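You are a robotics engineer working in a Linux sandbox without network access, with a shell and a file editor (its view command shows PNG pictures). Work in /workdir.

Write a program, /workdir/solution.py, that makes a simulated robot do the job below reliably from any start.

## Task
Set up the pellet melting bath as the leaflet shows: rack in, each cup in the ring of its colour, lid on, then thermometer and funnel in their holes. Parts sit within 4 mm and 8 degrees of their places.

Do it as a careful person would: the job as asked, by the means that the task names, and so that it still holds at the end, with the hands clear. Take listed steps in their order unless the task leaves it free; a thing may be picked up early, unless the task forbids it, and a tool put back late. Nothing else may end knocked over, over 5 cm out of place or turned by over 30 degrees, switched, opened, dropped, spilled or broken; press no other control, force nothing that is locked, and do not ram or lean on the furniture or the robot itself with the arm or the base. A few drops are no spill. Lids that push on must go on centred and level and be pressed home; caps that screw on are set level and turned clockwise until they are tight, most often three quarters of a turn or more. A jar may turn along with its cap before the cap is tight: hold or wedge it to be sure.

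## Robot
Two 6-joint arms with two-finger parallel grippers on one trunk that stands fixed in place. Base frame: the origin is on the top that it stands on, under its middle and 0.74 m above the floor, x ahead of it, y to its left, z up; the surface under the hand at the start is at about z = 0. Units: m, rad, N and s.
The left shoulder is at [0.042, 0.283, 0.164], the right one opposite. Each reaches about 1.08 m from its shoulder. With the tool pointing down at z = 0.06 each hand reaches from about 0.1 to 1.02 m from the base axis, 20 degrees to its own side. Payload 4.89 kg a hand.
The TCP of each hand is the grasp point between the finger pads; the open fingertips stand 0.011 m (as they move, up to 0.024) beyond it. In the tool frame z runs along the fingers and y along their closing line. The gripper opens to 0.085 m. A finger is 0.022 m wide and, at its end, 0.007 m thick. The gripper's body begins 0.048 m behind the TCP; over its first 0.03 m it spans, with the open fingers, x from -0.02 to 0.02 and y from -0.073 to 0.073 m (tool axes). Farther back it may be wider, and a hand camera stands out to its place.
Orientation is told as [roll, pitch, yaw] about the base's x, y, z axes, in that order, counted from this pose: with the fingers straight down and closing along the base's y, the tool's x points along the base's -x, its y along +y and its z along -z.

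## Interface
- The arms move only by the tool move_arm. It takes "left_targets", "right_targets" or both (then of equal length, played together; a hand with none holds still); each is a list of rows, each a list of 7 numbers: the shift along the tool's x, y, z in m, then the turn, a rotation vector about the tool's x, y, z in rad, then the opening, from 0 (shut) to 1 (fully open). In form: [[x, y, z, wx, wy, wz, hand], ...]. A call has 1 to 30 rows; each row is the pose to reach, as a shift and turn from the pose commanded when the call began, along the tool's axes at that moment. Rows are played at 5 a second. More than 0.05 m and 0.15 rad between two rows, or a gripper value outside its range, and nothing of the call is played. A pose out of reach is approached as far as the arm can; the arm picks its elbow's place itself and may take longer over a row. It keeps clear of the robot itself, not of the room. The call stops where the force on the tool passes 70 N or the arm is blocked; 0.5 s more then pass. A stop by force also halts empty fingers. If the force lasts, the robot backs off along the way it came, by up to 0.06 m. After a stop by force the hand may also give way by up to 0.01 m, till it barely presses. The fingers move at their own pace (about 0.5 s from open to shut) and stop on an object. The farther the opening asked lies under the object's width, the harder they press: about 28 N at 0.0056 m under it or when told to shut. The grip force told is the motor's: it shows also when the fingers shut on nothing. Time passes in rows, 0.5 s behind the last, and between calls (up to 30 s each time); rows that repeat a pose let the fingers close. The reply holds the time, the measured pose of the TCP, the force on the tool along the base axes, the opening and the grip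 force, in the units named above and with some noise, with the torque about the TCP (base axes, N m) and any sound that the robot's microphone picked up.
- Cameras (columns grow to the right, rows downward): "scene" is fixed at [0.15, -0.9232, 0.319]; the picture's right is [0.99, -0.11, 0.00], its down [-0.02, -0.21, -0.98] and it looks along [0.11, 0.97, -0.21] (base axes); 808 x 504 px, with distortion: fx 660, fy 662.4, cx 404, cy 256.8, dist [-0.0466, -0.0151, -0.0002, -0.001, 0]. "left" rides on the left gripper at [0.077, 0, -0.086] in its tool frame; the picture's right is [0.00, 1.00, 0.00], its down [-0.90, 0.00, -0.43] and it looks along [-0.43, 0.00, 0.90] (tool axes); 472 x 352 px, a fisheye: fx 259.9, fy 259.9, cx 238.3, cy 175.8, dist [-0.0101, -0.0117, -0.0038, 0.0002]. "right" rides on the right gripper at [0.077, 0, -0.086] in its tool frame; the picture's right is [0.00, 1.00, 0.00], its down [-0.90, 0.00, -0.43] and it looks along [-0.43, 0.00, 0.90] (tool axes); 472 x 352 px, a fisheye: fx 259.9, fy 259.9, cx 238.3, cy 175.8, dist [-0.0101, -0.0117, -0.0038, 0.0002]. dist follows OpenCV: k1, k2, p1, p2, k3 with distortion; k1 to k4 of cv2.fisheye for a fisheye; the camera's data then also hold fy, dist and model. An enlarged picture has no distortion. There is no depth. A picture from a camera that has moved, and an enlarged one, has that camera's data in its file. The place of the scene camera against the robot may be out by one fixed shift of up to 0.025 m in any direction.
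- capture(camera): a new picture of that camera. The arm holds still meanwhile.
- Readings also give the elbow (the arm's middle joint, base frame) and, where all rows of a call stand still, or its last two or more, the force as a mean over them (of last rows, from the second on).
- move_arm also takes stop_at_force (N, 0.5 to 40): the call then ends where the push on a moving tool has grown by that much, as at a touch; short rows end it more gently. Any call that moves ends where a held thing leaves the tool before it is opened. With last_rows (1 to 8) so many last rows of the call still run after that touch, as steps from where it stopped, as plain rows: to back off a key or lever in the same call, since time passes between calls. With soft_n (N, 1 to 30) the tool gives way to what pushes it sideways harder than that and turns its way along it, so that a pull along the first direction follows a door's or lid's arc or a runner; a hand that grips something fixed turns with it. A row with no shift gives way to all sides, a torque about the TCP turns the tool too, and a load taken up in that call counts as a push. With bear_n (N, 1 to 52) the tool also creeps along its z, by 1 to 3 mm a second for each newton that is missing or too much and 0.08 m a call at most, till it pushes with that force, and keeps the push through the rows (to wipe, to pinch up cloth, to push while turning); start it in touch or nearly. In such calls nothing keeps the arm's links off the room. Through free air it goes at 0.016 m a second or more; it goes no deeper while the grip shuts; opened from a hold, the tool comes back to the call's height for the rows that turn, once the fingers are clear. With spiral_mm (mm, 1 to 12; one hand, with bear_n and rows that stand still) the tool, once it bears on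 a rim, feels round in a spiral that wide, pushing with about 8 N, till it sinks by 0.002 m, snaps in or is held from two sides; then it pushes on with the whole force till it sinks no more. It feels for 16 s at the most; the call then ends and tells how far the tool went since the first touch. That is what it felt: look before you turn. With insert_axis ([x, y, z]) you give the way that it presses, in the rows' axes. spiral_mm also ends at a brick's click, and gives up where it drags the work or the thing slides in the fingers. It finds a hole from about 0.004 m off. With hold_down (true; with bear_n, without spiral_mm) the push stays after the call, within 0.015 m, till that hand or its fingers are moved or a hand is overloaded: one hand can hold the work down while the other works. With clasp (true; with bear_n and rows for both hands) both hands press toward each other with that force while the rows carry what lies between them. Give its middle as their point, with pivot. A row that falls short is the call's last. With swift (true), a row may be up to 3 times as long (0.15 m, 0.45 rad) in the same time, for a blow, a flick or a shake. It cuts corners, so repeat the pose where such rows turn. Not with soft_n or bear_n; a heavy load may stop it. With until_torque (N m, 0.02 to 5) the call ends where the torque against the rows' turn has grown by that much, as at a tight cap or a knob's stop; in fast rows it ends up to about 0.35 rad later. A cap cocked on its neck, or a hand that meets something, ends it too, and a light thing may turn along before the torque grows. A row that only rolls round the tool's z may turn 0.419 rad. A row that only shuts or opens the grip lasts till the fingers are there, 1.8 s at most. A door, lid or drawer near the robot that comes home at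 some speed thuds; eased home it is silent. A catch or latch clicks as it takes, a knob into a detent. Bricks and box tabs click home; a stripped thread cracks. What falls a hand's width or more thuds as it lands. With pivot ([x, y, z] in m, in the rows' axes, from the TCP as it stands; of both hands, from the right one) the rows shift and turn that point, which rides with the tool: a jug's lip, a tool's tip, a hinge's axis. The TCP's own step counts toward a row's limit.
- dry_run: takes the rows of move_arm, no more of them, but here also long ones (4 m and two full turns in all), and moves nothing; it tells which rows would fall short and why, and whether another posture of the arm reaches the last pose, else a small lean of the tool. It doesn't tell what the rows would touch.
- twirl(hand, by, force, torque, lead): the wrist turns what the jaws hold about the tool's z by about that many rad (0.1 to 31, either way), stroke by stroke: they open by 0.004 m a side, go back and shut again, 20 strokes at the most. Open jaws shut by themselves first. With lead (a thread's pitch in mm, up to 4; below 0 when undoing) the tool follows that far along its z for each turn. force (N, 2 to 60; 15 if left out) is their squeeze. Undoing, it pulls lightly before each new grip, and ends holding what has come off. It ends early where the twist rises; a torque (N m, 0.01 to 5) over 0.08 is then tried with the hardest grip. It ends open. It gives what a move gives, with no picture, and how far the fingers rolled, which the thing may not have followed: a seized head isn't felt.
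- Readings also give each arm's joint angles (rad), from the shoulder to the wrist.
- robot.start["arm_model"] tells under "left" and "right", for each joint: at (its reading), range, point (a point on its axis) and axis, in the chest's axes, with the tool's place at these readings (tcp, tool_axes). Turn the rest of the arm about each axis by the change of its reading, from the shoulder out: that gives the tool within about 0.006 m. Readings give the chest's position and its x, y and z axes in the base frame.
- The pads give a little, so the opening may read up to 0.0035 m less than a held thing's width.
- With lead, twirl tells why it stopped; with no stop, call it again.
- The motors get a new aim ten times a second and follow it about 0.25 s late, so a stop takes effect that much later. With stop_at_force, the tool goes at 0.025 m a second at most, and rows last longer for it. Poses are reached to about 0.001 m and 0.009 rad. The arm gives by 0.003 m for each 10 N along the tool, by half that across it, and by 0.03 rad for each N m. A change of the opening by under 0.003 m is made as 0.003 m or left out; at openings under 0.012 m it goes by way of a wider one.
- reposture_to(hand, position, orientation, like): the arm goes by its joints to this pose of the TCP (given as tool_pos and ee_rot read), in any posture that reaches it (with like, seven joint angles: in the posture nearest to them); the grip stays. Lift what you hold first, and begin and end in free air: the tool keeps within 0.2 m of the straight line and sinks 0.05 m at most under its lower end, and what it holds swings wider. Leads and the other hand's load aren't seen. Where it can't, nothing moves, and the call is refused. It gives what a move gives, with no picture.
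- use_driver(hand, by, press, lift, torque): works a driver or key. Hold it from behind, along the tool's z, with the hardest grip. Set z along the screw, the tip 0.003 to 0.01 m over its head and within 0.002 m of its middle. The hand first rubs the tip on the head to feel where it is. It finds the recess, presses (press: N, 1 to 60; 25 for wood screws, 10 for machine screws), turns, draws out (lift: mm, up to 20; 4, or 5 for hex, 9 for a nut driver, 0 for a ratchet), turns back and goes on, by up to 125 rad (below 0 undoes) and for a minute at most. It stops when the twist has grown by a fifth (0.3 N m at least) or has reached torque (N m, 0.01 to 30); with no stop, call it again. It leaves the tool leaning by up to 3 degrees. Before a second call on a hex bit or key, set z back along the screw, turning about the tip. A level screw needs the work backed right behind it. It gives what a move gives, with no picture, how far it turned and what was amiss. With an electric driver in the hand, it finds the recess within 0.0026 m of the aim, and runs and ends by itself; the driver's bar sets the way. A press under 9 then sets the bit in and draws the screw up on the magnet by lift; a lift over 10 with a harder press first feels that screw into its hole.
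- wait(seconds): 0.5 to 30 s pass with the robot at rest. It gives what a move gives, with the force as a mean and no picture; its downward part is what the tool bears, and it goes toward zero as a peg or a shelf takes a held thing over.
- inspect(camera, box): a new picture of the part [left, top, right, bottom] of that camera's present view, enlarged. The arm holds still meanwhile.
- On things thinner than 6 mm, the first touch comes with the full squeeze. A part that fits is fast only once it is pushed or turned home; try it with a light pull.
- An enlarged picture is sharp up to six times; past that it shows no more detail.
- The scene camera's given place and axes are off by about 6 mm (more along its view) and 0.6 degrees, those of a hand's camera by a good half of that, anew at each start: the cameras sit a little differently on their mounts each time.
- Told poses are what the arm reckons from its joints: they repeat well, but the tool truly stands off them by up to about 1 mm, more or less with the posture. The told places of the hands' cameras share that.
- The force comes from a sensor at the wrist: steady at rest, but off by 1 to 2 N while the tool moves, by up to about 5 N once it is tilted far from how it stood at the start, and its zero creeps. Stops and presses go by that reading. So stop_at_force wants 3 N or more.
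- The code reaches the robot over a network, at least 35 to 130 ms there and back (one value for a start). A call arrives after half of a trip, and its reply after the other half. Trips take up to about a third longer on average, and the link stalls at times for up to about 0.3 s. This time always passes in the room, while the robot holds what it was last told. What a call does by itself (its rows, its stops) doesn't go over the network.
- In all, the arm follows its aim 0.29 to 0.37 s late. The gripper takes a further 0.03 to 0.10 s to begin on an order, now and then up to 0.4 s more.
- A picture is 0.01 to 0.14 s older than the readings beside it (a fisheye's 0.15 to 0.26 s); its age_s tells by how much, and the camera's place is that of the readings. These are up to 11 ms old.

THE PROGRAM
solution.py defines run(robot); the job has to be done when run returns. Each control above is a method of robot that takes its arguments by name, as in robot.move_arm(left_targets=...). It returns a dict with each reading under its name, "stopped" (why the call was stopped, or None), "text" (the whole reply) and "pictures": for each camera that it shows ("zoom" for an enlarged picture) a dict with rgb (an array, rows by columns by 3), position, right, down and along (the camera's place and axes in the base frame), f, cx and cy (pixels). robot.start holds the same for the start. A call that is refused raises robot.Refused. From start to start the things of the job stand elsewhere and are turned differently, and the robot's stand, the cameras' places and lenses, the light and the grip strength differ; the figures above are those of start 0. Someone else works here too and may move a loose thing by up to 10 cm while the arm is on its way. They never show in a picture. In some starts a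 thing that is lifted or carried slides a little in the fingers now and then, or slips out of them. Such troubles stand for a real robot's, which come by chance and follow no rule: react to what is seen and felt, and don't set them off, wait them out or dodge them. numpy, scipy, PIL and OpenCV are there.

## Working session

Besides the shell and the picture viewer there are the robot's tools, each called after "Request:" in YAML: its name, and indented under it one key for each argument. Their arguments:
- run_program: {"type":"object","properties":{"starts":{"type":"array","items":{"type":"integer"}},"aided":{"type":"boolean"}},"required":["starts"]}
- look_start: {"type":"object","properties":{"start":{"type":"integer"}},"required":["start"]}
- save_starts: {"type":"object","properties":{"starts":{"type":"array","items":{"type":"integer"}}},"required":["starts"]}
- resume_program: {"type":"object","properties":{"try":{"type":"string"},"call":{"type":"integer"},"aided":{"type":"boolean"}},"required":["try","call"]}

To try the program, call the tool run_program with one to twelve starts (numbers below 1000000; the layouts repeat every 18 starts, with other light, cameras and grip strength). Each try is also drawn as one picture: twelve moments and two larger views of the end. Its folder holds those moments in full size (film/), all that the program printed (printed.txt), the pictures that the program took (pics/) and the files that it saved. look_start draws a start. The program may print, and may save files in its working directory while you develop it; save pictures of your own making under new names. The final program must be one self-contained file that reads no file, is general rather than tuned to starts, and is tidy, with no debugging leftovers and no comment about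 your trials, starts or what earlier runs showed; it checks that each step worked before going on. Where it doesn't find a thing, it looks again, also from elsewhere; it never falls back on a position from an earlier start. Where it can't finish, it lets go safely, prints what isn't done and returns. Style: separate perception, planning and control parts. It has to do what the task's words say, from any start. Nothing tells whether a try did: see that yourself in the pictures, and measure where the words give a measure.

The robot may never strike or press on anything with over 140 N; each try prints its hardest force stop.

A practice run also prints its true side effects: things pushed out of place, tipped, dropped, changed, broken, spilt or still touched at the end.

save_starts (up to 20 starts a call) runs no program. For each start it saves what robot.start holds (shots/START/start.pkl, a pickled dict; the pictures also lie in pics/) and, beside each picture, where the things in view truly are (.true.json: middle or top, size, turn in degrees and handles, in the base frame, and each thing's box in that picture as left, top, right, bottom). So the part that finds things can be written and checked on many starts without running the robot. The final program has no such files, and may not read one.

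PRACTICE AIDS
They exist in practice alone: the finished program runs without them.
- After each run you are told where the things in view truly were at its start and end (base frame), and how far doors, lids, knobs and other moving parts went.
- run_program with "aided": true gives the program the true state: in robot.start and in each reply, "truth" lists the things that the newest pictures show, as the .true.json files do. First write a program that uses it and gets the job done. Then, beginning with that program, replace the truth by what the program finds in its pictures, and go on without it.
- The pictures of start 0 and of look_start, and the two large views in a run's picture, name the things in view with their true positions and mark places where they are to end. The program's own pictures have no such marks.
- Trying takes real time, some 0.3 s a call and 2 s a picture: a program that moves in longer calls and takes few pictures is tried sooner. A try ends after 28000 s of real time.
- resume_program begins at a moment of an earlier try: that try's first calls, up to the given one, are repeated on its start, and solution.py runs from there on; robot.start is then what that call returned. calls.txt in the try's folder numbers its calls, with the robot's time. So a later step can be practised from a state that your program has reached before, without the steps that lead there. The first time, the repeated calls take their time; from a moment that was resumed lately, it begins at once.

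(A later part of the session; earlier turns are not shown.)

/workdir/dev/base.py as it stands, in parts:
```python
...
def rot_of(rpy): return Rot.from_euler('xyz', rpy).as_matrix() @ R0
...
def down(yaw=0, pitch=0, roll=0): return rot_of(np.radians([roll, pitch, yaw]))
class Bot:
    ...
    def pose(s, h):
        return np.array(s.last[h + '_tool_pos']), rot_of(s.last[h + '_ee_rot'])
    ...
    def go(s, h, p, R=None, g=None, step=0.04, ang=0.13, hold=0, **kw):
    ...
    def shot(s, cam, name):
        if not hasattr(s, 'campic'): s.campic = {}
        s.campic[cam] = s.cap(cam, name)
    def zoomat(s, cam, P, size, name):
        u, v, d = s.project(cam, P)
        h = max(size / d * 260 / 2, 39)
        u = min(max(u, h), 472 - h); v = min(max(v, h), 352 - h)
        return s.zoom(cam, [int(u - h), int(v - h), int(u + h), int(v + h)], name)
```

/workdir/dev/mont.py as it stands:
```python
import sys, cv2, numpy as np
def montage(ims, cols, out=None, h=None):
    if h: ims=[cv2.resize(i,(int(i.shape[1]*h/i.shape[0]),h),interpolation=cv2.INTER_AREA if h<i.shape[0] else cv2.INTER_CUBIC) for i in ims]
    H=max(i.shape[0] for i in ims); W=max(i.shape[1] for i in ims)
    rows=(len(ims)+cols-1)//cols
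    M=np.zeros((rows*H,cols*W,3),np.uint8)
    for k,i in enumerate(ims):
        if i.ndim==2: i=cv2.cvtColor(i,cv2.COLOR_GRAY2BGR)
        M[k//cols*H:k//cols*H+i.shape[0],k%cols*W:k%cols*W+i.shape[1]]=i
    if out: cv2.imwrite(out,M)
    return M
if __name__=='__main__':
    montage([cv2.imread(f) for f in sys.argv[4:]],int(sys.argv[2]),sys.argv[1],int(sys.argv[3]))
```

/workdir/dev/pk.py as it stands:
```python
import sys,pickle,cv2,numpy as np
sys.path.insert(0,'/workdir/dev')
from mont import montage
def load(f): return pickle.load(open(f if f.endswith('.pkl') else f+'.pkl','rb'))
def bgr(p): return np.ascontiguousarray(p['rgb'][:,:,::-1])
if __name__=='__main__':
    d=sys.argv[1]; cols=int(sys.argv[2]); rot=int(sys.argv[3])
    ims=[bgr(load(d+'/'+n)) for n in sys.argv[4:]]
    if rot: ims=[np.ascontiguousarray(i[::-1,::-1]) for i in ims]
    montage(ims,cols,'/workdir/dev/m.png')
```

View /workdir/dev/m.png

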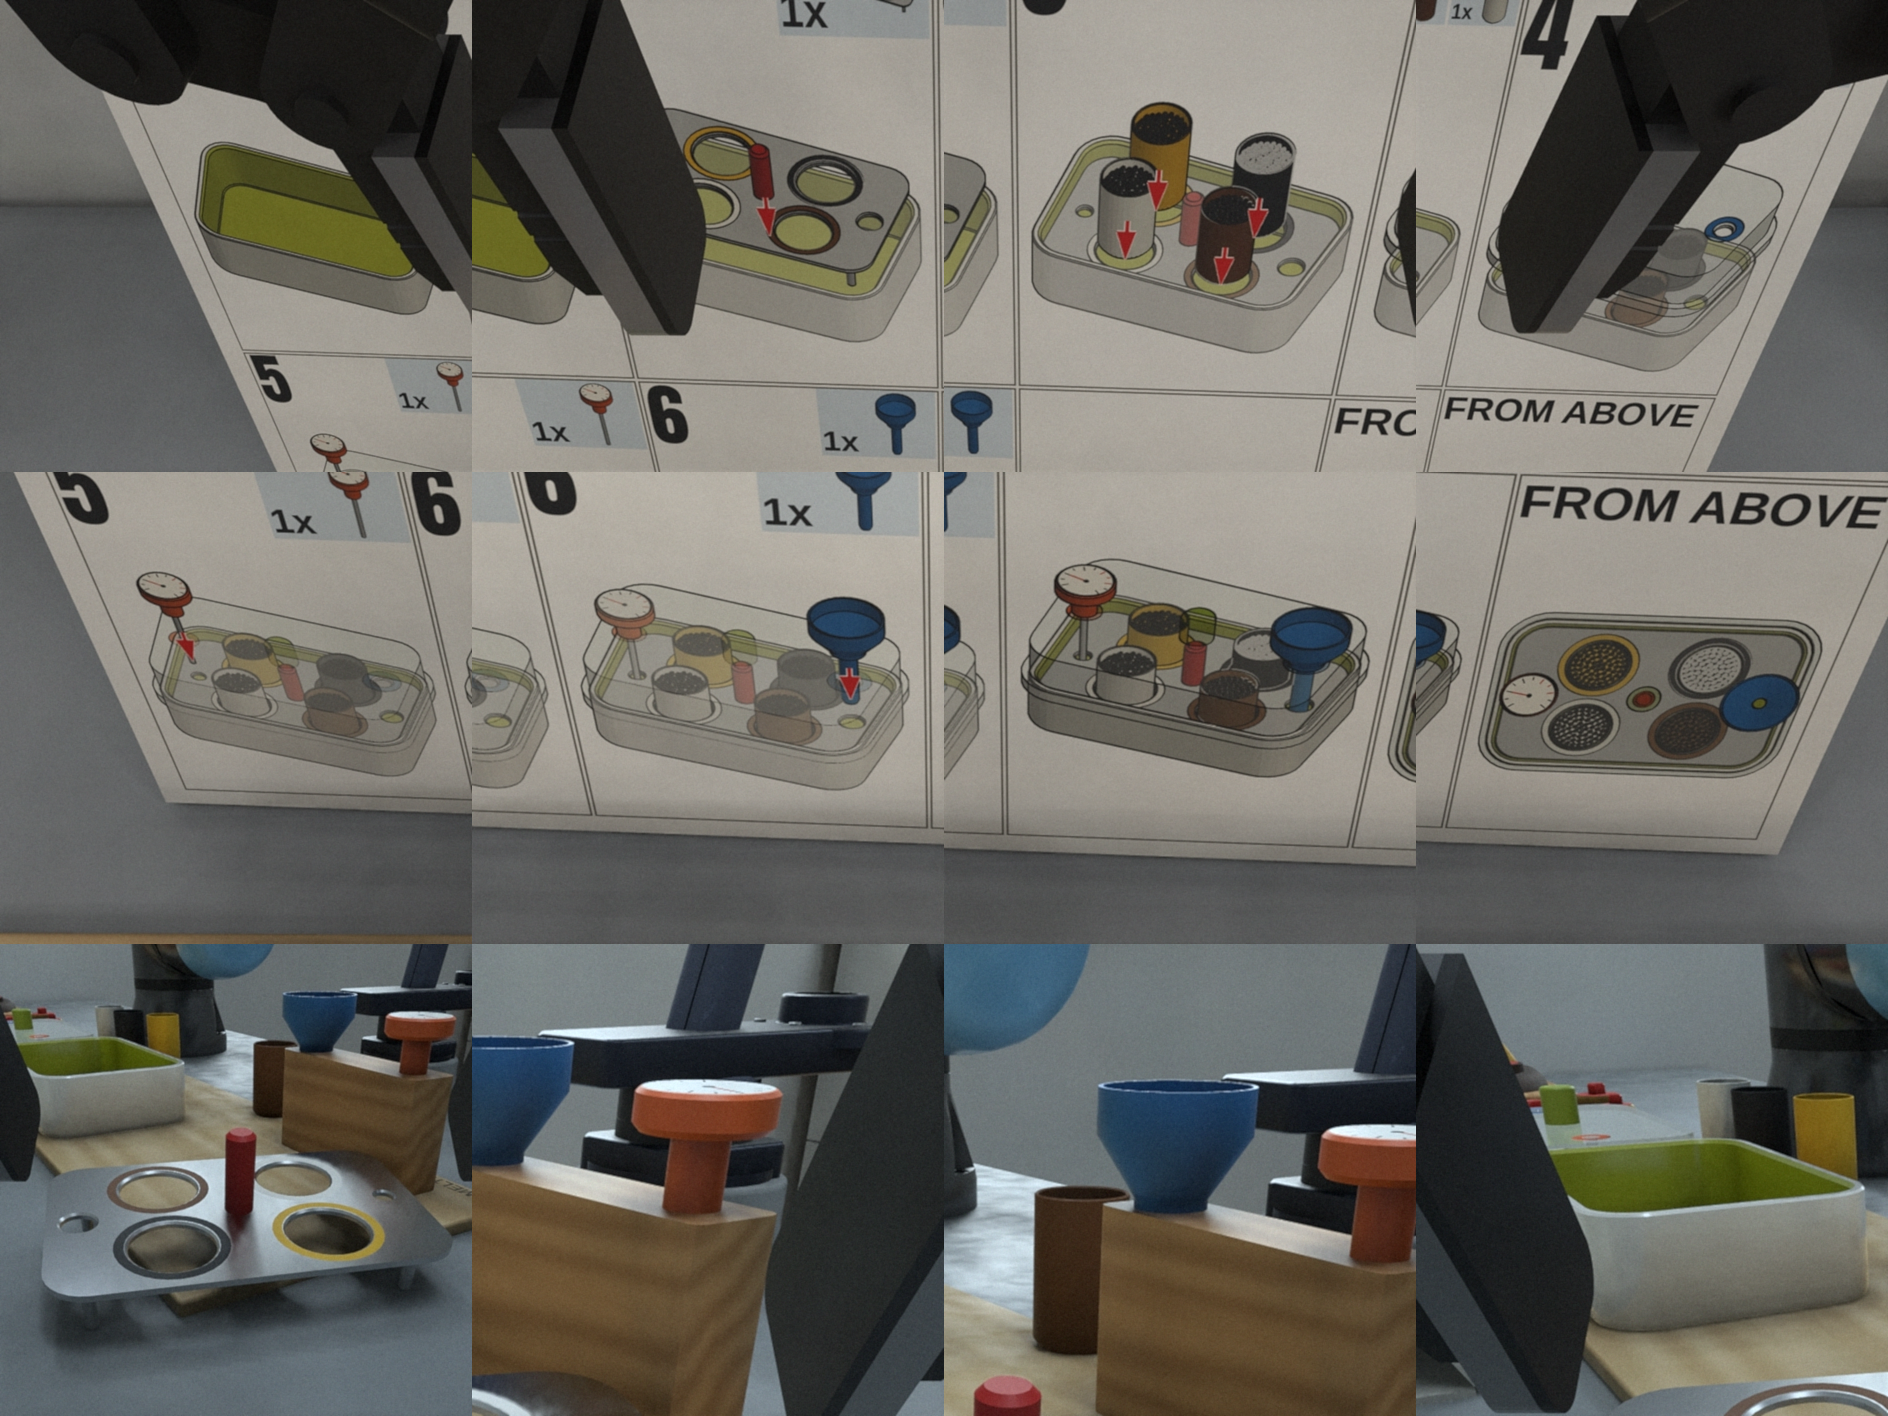

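```bash
cd /workdir; cat >> dev/base.py <<'E'
    def view(s, h, target, yaw, pitch, dist, up=8, **kw):
        R = down(yaw, pitch)
        a = np.radians(25.6 - up)
        d = R @ np.array([-np.sin(a), 0, np.cos(a)])
        cam = np.array(target) - d * dist
        return s.go(h, cam - R @ np.array([0.077, 0, -0.086]), R, **kw)
E
cat dev/base.py > solution.py; cat >> solution.py <<'E'
def run(robot):
    b = Bot(robot)
    b.go('left', [0.45, 0.42, 0.35], down(0, 0))
    b.go('right', [0.4, -0.18, 0.35], down(0, 0))
    B = [0.346, -0.105, 0.05]
    for i, (yaw, pitch, dist) in enumerate([(0, 18, 0.27), (0, -10, 0.27), (60, 0, 0.27), (120, 0, 0.28), (-60, 0, 0.27), (-90, -15, 0.27), (-140, 10, 0.28)]):
        b.view('right', B, yaw, pitch, dist)
        b.shot('right', f'R{i}')
        b.zoomat('right', B, 0.24, f'Rbath{i}')
        if i in (0, 4): b.zoomat('right', [0.211, -0.097, 0.05], 0.09, f'Rcup{i}')
    L = [0.346, -0.35, 0.05]
    for i, (yaw, pitch, dist) in enumerate([(-90, 0, 0.24), (-45, -25, 0.24), (0, 18, 0.24), (90, 0, 0.24)]):
        b.view('right', L, yaw, pitch, dist)
        b.shot('right', f'RL{i}')
        b.zoomat('right', L, 0.24, f'Rlid{i}')
        b.zoomat('right', [0.346, -0.35 + 0.078, 0.05], 0.06, f'Rlido{i}')
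        b.zoomat('right', [0.346, -0.35 - 0.078, 0.05], 0.06, f'Rlidb{i}')
    b.go('right', [0.4, -0.4, 0.35], down(0, 0))
    K = [0.35, 0.13, 0.04]
    for i, (yaw, pitch, dist) in enumerate([(0, 18, 0.25), (60, 0, 0.25), (-60, -10, 0.25), (-90, -35, 0.25), (-140, 0, 0.25)]):
        b.view('left', K, yaw, pitch, dist)
        b.shot('left', f'L{i}')
        b.zoomat('left', K, 0.21, f'Lrack{i}')
        b.zoomat('left', [0.285, 0.247, 0.016], 0.13, f'Lth{i}')
        b.zoomat('left', [0.238, 0.14, 0.08], 0.17, f'Lhold{i}')
    b.go('left', [0.4, 0.2, 0.25], down(-90, 0))
    # lift the funnel and look at it with the other hand
    b.go('left', [0.238, 0.1, 0.2], down(-90, 0))
    b.go('left', [0.238, 0.1, 0.108], down(-90, 0), stop_at_force=10)
    print(b.go('left', [0.238, 0.1, 0.108], down(-90, 0), g=0, hold=3)['text'])
    b.go('left', [0.238, 0.1, 0.22], down(-90, 0), step=0.02)
    print(b.go('left', [0.35, 0.1, 0.25], down(-90, 0))['text'])
    b.shot('left', 'Lheld'); b.zoomat('left', [0.35, 0.1, 0.21], 0.12, 'Lheldz')
    b.go('right', [0.35, -0.15, 0.3], down(90, 0))
    b.view('right', [0.35, 0.1, 0.21], 90, -55, 0.25)
    b.shot('right', 'Rfun'); b.zoomat('right', [0.35, 0.1, 0.21], 0.12, 'Rfunz')
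    b.zoomat('right', [0.35, 0.1, 0.30], 0.2, 'Rgrip')
E
```

```text
(no output)
```

Request:
run_program:
  starts: [3]
  aided: true

```text
start 3: the program ran to its end; ended at 74 s after 84 calls; force stops 0; side effects: mb funnel is still touched; picture: runs/006_start3/film.png
truly, at the start (base frame, m): cup rack middle [0.35, 0.13, 0.043], turned -90.0 degrees; white pellet cup middle [0.233, -0.438, 0.039], turned 108.0 degrees; brown pellet cup middle [0.206, -0.022, 0.039], turned 81.0 degrees; yellow pellet cup middle [0.211, -0.097, 0.039], turned -117.0 degrees; black pellet cup middle [0.23, -0.305, 0.039], turned 53.0 degrees; bath lid middle [0.346, -0.35, 0.042], turned -90.0 degrees; dial thermometer middle [0.285, 0.247, 0.016], turned -66.0 degrees; filling funnel middle [0.238, 0.1, 0.068], turned -90.0 degrees; bath leaflet middle [0.534, -0.091, 0.133], turned -91.0 degrees; red-jointed horn segment middle [0.413, -0.53, 0.026], turned -109.0 degrees
truly, at the end (base frame, m): cup rack middle [0.35, 0.13, 0.043], turned -90.0 degrees; white pellet cup middle [0.233, -0.438, 0.039], turned 108.0 degrees; brown pellet cup middle [0.206, -0.022, 0.039], turned 81.0 degrees; yellow pellet cup middle [0.211, -0.097, 0.039], turned -117.0 degrees; black pellet cup middle [0.23, -0.305, 0.039], turned 53.0 degrees; bath lid middle [0.346, -0.35, 0.042], turned -90.0 degrees; dial thermometer middle [0.285, 0.247, 0.016], turned -66.0 degrees; filling funnel middle [0.35, 0.099, 0.21], turned -90.0 degrees; bath leaflet middle [0.534, -0.091, 0.133], turned -91.0 degrees; melting bath middle [0.346, -0.105, 0.033], turned -90.0 degrees; bath board middle [0.31, -0.105, 0.04], turned -90.0 degrees
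time_s: 64.8
left_tool_pos: [0.2377, 0.1, 0.1084]
left_ee_rot: [0.0, -0.003, -1.569]
left_contact_force: [0.1, -0.8, 0.0]
left_mean force: [-0.01, -0.45, 0.83]
left_wrist_torque: [0.12, 0.01, 0.0]
left_gripper_width: 0.0496
left_grasp_force: 34.7
left_joint angles: [0.688, -0.18, 0.0, 2.384, 2.206, 1.569, -0.883]
left_elbow: [-0.0029, 0.4631, 0.5819]
right_tool_pos: [0.4, -0.4, 0.3501]
right_ee_rot: [0.002, -0.003, 0.0]
right_contact_force: [-0.7, 0.4, -0.5]
right_mean force: [-0.54, 0.27, -0.48]
right_wrist_torque: [-0.04, -0.1, 0.0]
right_gripper_width: 0.0851
right_grasp_force: 0.0
right_joint angles: [-0.347, -0.431, 0.0, 1.895, 1.466, 1.569, -0.346]
right_elbow: [-0.104, -0.353, 0.5499]
left joints allow a turn about the tool's z of: [2.094, -3.84]
chest position: [-0.0, 0.0001, 0.1641]
chest axes: [[1.0, 0.0, 0.0], [0.0, 1.0, 0.0], [0.0, 0.0, 1.0]]
time_s: 68.0
left_tool_pos: [0.3511, 0.099, 0.25]
left_ee_rot: [0.0, -0.003, -1.578]
left_contact_force: [0.4, -0.3, -0.1]
left_wrist_torque: [0.03, 0.05, -0.01]
left_gripper_width: 0.0496
left_grasp_force: 34.5
left_joint angles: [0.518, -0.166, 0.0, 1.97, 1.808, 1.567, -1.061]
left_elbow: [-0.0041, 0.448, 0.5829]
right_tool_pos: [0.4001, -0.4001, 0.3501]
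right_ee_rot: [0.0, -0.003, 0.0]
right_contact_force: [-0.6, 0.3, -0.6]
right_wrist_torque: [-0.03, -0.09, -0.01]
right_gripper_width: 0.0851
right_grasp_force: 0.0
right_joint angles: [-0.347, -0.431, 0.0, 1.895, 1.468, 1.569, -0.346]
right_elbow: [-0.104, -0.353, 0.5499]
left joints allow a turn about the tool's z of: [1.92, -4.014]
chest position: [-0.0, 0.0001, 0.1641]
chest axes: [[1.0, 0.0, 0.0], [0.0, 1.0, 0.0], [0.0, 0.0, 1.0]]
```

```bash
cd /workdir; python3 dev/pk.py runs/006_start3 4 0 Rbath2 Rcup0 Rlid1 Rlido1 Rlidb1 Lrack0 Lrack3 Lth0 Lth3 Lheldz Rfunz Rgrip; python3 -c "
import sys; sys.path.insert(0,'dev')
from pk import *
for n in ['Rcup0','R0','Lth3','L3']:
    p=load('runs/006_start3/'+n); print(n,{k:v for k,v in p.items() if k not in('rgb','reads')},p['rgb'].shape, list(p['reads'].keys())[:5])
"
```

```text
Rcup0 {'position': array([ 0.3475, -0.1065,  0.3184]), 'right': array([-0.0037,  1.    ,  0.0028]), 'down': array([0.9913, 0.0033, 0.1313]), 'along': array([ 0.1313,  0.0032, -0.9913]), 'f': 1103.1, 'cx': 195.5, 'cy': 908.3, 'age_s': 0.206} (472, 472, 3) ['stopped', '4.24 times; it has an f, cx and cy of its own', 'truth']
R0 {'position': array([ 0.3475, -0.1063,  0.3183]), 'right': array([-0.0041,  1.    ,  0.0016]), 'down': array([0.9914, 0.0038, 0.1305]), 'along': array([ 0.1305,  0.0022, -0.9914]), 'f': 259.9, 'cx': 238.3, 'cy': 175.8, 'fy': 259.9, 'dist': array([-0.0101, -0.0117, -0.0038,  0.0002]), 'model': 'fisheye', 'age_s': 0.196} (352, 472, 3) ['stopped', 'taken', 'truth']
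Lth3 {'position': array([0.3499, 0.3287, 0.1927]), 'right': array([ 1.    ,  0.0027, -0.001 ]), 'down': array([ 0.0023, -0.4893,  0.8722]), 'along': array([ 0.0019, -0.8722, -0.4893]), 'f': 476.3, 'cx': 482.1, 'cy': 493.4, 'age_s': 0.195} (472, 472, 3) ['stopped', '1.83 times; it has an f, cx and cy of its own', 'truth']
L3 {'position': array([0.3499, 0.3287, 0.1926]), 'right': array([ 1.0e+00,  2.7e-03, -7.0e-04]), 'down': array([ 0.002 , -0.4882,  0.8728]), 'along': array([ 0.002 , -0.8728, -0.4882]), 'f': 259.9, 'cx': 238.3, 'cy': 175.8, 'fy': 259.9, 'dist': array([-0.0101, -0.0117, -0.0038,  0.0002]), 'model': 'fisheye', 'age_s': 0.218} (352, 472, 3) ['stopped', 'taken', 'truth']
```

View /workdir/dev/m.png

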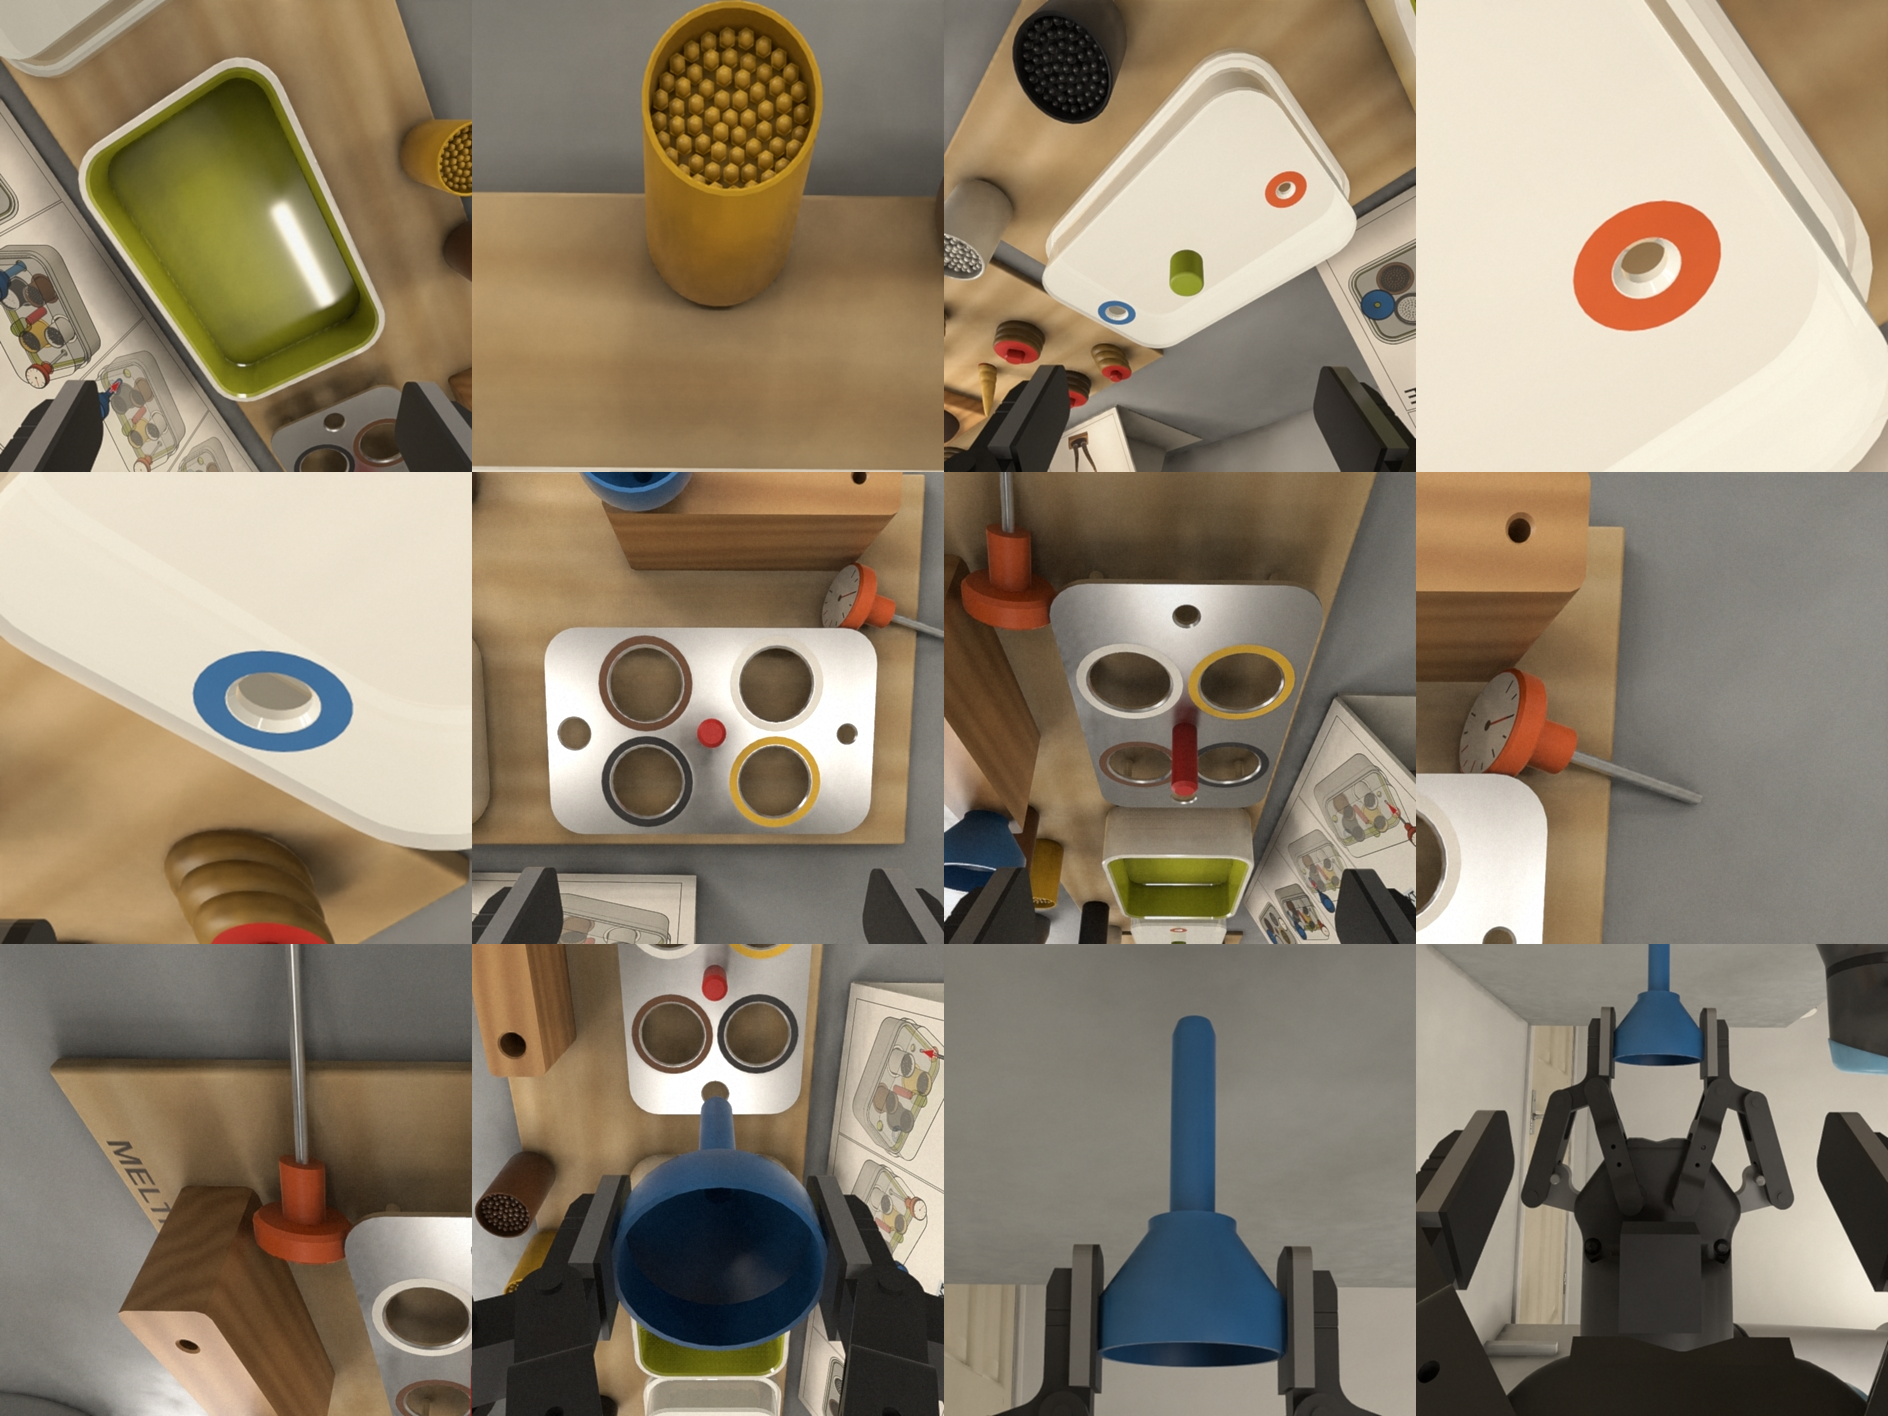

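```bash
cd /workdir; cat > dev/ba.py <<'E'
import sys,glob,pickle,numpy as np,cv2
sys.path.insert(0,'/workdir/dev')
from pk import load,bgr
from scipy.spatial.transform import Rotation as Rot
from scipy.optimize import least_squares
def axes(p):
    R=np.stack([p['right'],p['down'],p['along']],1); u,_,v=np.linalg.svd(R); return u@v
def rays(p,uv):
    if p.get('model')=='fisheye':
        K=np.array([[p['f'],0,p['cx']],[0,p['fy'],p['cy']],[0,0,1]])
        xy=cv2.fisheye.undistortPoints(uv.reshape(-1,1,2).astype(float),K,np.array(p['dist']))[:,0]
    else: xy=(uv-[p['cx'],p['cy']])/p['f']
    d=np.c_[xy,np.ones(len(xy))]; return d/np.linalg.norm(d,axis=1)[:,None]
def calib(pics):
    sift=cv2.SIFT_create(1500,contrastThreshold=0.02,enable_precise_upscale=True)
    F=[sift.detectAndCompute(cv2.cvtColor(p['rgb'],cv2.COLOR_RGB2GRAY),None) for p in pics]
    M=[]
    for i in range(len(pics)):
        for j in range(i):
            if F[i][1] is None or F[j][1] is None or len(F[j][0])<3: continue
            if np.linalg.norm(pics[i]['position']-pics[j]['position'])<0.02: continue
            m=[a for a,b in cv2.BFMatcher().knnMatch(F[i][1],F[j][1],2) if a.distance<0.7*b.distance]
            if len(m)<6: continue
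            a=rays(pics[i],np.array([F[i][0][k.queryIdx].pt for k in m])); b=rays(pics[j],np.array([F[j][0][k.trainIdx].pt for k in m]))
            ok=np.einsum('ij,ij->i',a,b)<0.99995
            M.append((i,j,a[ok],b[ok]))
    def res(x,det=False):
        dR=Rot.from_rotvec(x[3:]).as_matrix(); out=[]
        for i,j,a,b in M:
            Ri,Rj=axes(pics[i]),axes(pics[j])
            ci,cj=pics[i]['position']+Ri@x[:3],pics[j]['position']+Rj@x[:3]
            A,B=a@(Ri@dR).T,b@(Rj@dR).T
            n=np.cross(A,B); n/=np.linalg.norm(n,axis=1)[:,None]
            out.append(n@(ci-cj)*1000)
        return np.concatenate(out)
    x=np.zeros(6)
    for s in (3,1,0.4):
        x=least_squares(res,x,loss='cauchy',f_scale=s,x_scale=[1,1,1,3,3,3]).x
    r=res(x); print('n',len(r),'med before',np.median(abs(res(0*x))),'after',np.median(abs(r)),'t mm',x[:3]*1000,'rot deg',np.degrees(x[3:]))
    return x
if __name__=='__main__':
    out={}
    for h in 'RL':
        fs=[f for f in sorted(glob.glob(sys.argv[1]+f'/{h}*.pkl')) if not any(k in f for k in('held','fun','grip'))]
        out[h]=calib([load(f) for f in fs])
        calib([load(f) for f in fs if load(f).get('model')!='fisheye'])
    pickle.dump(out,open(sys.argv[1]+'/cal.p','wb'))
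E
python3 dev/ba.py runs/006_start3
```

```text
n 7426 med before 5.552900068473647 after 1.1797011512254083 t mm [-3.34834095  3.11436354 -0.12308694] rot deg [ 0.26203225  0.05831297 -0.1876467 ]
n 2180 med before 5.494587288102246 after 1.1049378796710196 t mm [  1.06097695 -35.42663337 263.64252309] rot deg [-1.68163456 -0.05285823 -2.54130491]
n 2092 med before 38.650569216834604 after 0.27710142957281525 t mm [-3.16219585e-02 -3.44848379e+01  2.46387466e+02] rot deg [-45.95403623 -23.52632605  22.93654586]
n 971 med before 30.58501596545815 after 0.22915579336000325 t mm [-4.33850789e-02 -3.46206904e+01  2.46595076e+02] rot deg [-36.34148158 -49.2145581  -37.11206098]
```

```bash
cd /workdir; mkdir -p src; cat > dev/kin0.py <<'E'
import numpy as np
UP = np.array([0., 0., 1.])
class Kin:
    UPPER, FORE, OFFSET, WRIST, TOOL = 0.425, 0.392, 0.134, 0.100, 0.242
    def __init__(s, model, chest):
        s.base = np.array(model['point'][0]) + chest
        s.side = np.sign(model['axis'][0][2])
        s.limits = np.delete(np.array(model['range']), 2, 0)
    def fk(s, q):
        phi = s.side * q[0]
        u = np.array([np.cos(phi), np.sin(phi), 0]); n = np.cross(UP, u)
        d = lambda a: np.sin(a) * u + np.cos(a) * UP
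        el = s.base + s.UPPER * d(q[1]); w1 = el + s.FORE * d(q[1] + q[2])
        e = d(q[1] + q[2] - q[3] + np.pi / 2)
        w = w1 + s.side * s.OFFSET * n + s.WRIST * e
        z = np.sin(q[4]) * np.cross(n, e) + np.cos(q[4]) * s.side * n
        a = s.side * q[5]
        x = -e * np.cos(a) - np.cross(z, e) * np.sin(a)
        return w + s.TOOL * z, np.stack([x, np.cross(z, x), z], 1)
E
python3 - <<'E'
import sys,pickle,re,numpy as np
sys.path.insert(0,'dev')
from kin0 import *; from base import *
for i in (0,7,13,31):
    d=pickle.load(open(f'shots/{i}/start.pkl','rb'))
    for h in('left','right'):
        k=Kin(d['arm_model'][h],np.array(d['chest position']))
        p,R=k.fk(np.delete(d[h+'_joint angles'],2))
        print(h,np.round((p-d[h+'_tool_pos'])*1000,1),np.round(Rot.from_matrix(R@rot_of(d[h+'_ee_rot']).T).as_rotvec(),4))
k=Kin(d['arm_model']['left'],np.array(d['chest position']))
for q,p,r in [([0.225,-0.18,1.934,1.33,1.477,0.204],[0.319,0.1999,0.2498],[0,0.435,-0.002]),([0.688,-0.18,2.384,2.206,1.569,-0.883],[0.2377,0.1,0.1084],[0,-0.003,-1.569])]:
    P,R=k.fk(q); print(np.round((P-p)*1000,1),np.round(Rot.from_matrix(R@rot_of(r).T).as_rotvec(),4))
k=Kin(d['arm_model']['right'],np.array(d['chest position']))
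for q,p,r in [([0.419,-0.291,1.981,2.014,1.71,0.396],[0.4197,-0.15,0.3304],[0.002,-0.354,0])]:
    P,R=k.fk(q); print(np.round((P-p)*1000,1),np.round(Rot.from_matrix(R@rot_of(r).T).as_rotvec(),4))
E
cat dev/base.py > solution.py; cat >> solution.py <<'E'
def run(robot):
    b = Bot(robot)
    T = {t['name']: t for t in robot.start['truth']}
    def look(h, y, x=0.38, z=0.36, pitch=15, yaw=0):
        b.go(h, [x, y, z], down(yaw, pitch), hold=2)
    for h in ('left', 'right'):
        p, R = b.pose(h); b.go(h, [p[0] - 0.02, p[1], 0.4], R)
    look('left', 0.32); look('right', -0.38)
    b.shot('left', 'S_L0'); b.shot('right', 'S_R0')
    for t in b.campic['left']['reads']['truth'] + b.campic['right']['reads']['truth']: T[t['name']] = t
    B = np.array(T['melting bath']['centre']) + [0, 0, 0.02]
    look('right', -0.12); b.shot('right', 'S_R1')
    for i, (yaw, pitch) in enumerate([(0, 25), (-85, -12), (85, -5)]):
        b.view('right', B, yaw, pitch, 0.30, hold=2)
        b.shot('right', f'C_R{i}'); b.zoomat('right', B, 0.25, f'Z_R{i}')
    look('right', -0.4)
    look('left', 0.06); b.shot('left', 'S_L1')
    for i, (yaw, pitch) in enumerate([(0, 25), (85, -12), (-85, -5)]):
        b.view('left', B, yaw, pitch, 0.30, hold=2)
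        b.shot('left', f'C_L{i}'); b.zoomat('left', B, 0.25, f'Z_L{i}')
    for t in b.campic['left']['reads']['truth']: T[t['name']] = t
    if 'dial thermometer' in T:
        P = np.array(T['dial thermometer']['centre'])
        for i, (yaw, pitch) in enumerate([(180 - 30, 0), (-60, 0)]):
            if i == 0: b.go('left', [0.36, 0.15, 0.33], down(0, 0)); b.go('left', [0.36, 0.15, 0.33], down(90, 0))
            else: b.go('left', [0.36, 0.15, 0.33], down(0, 0))
            b.go('left', P * [1, 1, 0] + [0.08, -0.03 - 0.05 * i, 0.22], down(yaw, pitch), hold=2)
            b.shot('left', f'T_L{i}'); b.zoomat('left', P, 0.13, f'TZ_L{i}')
    pickle.dump(T, open('truth.p', 'wb'))
E
```

```text
left [-0.9  0.1  0.4] [ 0.0002 -0.      0.    ]
right [-0.6  0.2  0. ] [-0.0002 -0.     -0.    ]
left [-0.5 -0.3 -0.2] [ 0.0006  0.0008 -0.    ]
right [ 0.2 -0.3  0.4] [-0.0002 -0.002   0.    ]
left [-0.2  0.2  0.2] [ 0.0002  0.0001 -0.    ]
right [-0.  -0.   0.5] [0.0008 0.0002 0.    ]
left [-0.3 -0.2  0.1] [-0.0002 -0.0016 -0.002 ]
right [-0.2 -0.4 -0. ] [-0.0022 -0.0001 -0.001 ]
[-0.3  0.1  0.2] [-0.0003 -0.0014  0.0013]
[-0.2 -0.  -0. ] [ 0.0003 -0.0004 -0.002 ]
[-0.2  0.1 -1.2] [-0.0004  0.0023 -0.0002]
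```

Request:
run_program:
  starts: [7,11]
  aided: true

```text
start 7: the program ran to its end; ended at 58 s after 38 calls; force stops 0; side effects: none; picture: runs/007_start7/film.png
truly, at the start (base frame, m): cup rack middle [0.379, 0.019, 0.043], turned -54.0 degrees; white pellet cup middle [0.215, -0.389, 0.039], turned -36.0 degrees; brown pellet cup middle [0.215, -0.085, 0.039], turned -168.0 degrees; yellow pellet cup middle [0.219, -0.194, 0.039], turned -62.0 degrees; black pellet cup middle [0.159, -0.279, 0.019], turned 90.0 degrees; bath lid middle [0.346, -0.45, 0.042], turned -90.0 degrees; dial thermometer middle [0.2, 0.137, 0.015], turned 135.0 degrees; filling funnel middle [0.238, 0.0, 0.068], turned -90.0 degrees; bath leaflet middle [0.591, -0.21, 0.133], turned -90.0 degrees; melting bath middle [0.346, -0.205, 0.033], turned -90.0 degrees; bath board middle [0.31, -0.205, 0.04], turned -90.0 degrees; red-jointed horn segment middle [0.413, -0.631, 0.026], turned -109.0 degrees; red-jointed horn segment middle [0.324, -0.669, 0.027], turned -62.0 degrees
truly, at the end (base frame, m): cup rack middle [0.379, 0.019, 0.043], turned -54.0 degrees; white pellet cup middle [0.215, -0.389, 0.039], turned -36.0 degrees; brown pellet cup middle [0.215, -0.085, 0.039], turned -168.0 degrees; yellow pellet cup middle [0.219, -0.194, 0.039], turned -62.0 degrees; black pellet cup middle [0.159, -0.279, 0.019], turned 90.0 degrees; bath lid middle [0.346, -0.45, 0.042], turned -90.0 degrees; dial thermometer middle [0.2, 0.137, 0.015], turned 135.0 degrees; filling funnel middle [0.238, 0.0, 0.068], turned -90.0 degrees; bath board middle [0.31, -0.205, 0.04], turned -90.0 degrees; melting bath middle [0.346, -0.205, 0.033], turned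 -90.0 degrees; bath leaflet middle [0.591, -0.21, 0.133], turned -90.0 degrees; red-jointed horn segment middle [0.413, -0.631, 0.026], turned -109.0 degrees; red-jointed horn segment middle [0.324, -0.669, 0.027], turned -62.0 degrees

start 11: the program ran to its end; ended at 57 s after 38 calls; force stops 0; side effects: none; picture: runs/007_start11/film.png
truly, at the start (base frame, m): cup rack middle [0.35, 0.23, 0.043], turned -90.0 degrees; white pellet cup middle [0.237, 0.018, 0.039], turned 27.0 degrees; brown pellet cup middle [0.246, 0.139, 0.039], turned -107.0 degrees; yellow pellet cup middle [0.201, -0.081, 0.039], turned 91.0 degrees; black pellet cup middle [0.206, -0.313, 0.039], turned -40.0 degrees; bath lid middle [0.346, -0.25, 0.042], turned -90.0 degrees; dial thermometer middle [0.437, 0.241, 0.03], turned 151.0 degrees; filling funnel middle [0.238, 0.2, 0.068], turned -90.0 degrees; bath leaflet middle [0.556, -0.075, 0.133], turned -83.0 degrees; melting bath middle [0.346, -0.005, 0.033], turned -90.0 degrees; red-jointed horn segment middle [0.413, -0.431, 0.026], turned -109.0 degrees; bath board middle [0.31, -0.005, 0.04], turned -90.0 degrees; red-jointed horn segment middle [0.324, -0.469, 0.027], turned -62.0 degrees; red-jointed horn segment middle [0.415, -0.52, 0.027], turned -81.0 degrees
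truly, at the end (base frame, m): cup rack middle [0.35, 0.23, 0.043], turned -90.0 degrees; white pellet cup middle [0.237, 0.018, 0.039], turned 27.0 degrees; brown pellet cup middle [0.246, 0.139, 0.039], turned -107.0 degrees; yellow pellet cup middle [0.201, -0.081, 0.039], turned 91.0 degrees; black pellet cup middle [0.206, -0.313, 0.039], turned -40.0 degrees; bath lid middle [0.346, -0.25, 0.042], turned -90.0 degrees; dial thermometer middle [0.437, 0.241, 0.03], turned 151.0 degrees; filling funnel middle [0.238, 0.2, 0.068], turned -90.0 degrees; bath leaflet middle [0.556, -0.075, 0.133], turned -83.0 degrees; melting bath middle [0.346, -0.005, 0.033], turned -90.0 degrees; bath board middle [0.31, -0.005, 0.04], turned -90.0 degrees; red-jointed horn segment middle [0.413, -0.431, 0.026], turned -109.0 degrees; red-jointed horn segment middle [0.324, -0.469, 0.027], turned -62.0 degrees; red-jointed horn segment middle [0.415, -0.52, 0.027], turned -81.0 degrees; red-jointed horn segment middle [0.245, -0.496, 0.026], turned -104.0 degrees; red-jointed horn tip middle [0.333, -0.567, 0.036], turned -125.0 degrees
```

```bash
cd /workdir; python3 - <<'E'
import sys; sys.path.insert(0,'dev')
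from pk import *
ims=[bgr(load(f'runs/007_start{s}/{n}')) for s in (7,11) for n in ('S_R0','S_R1','S_L1','S_L0')]
a=montage(ims,4)
ims=[bgr(load(f'runs/007_start{s}/{n}')) for s in (7,11) for n in ('TZ_L0','TZ_L1')]
cv2.imwrite('dev/m.png',np.vstack([a,montage(ims,4)]))
E
```

```text
(no output)
```

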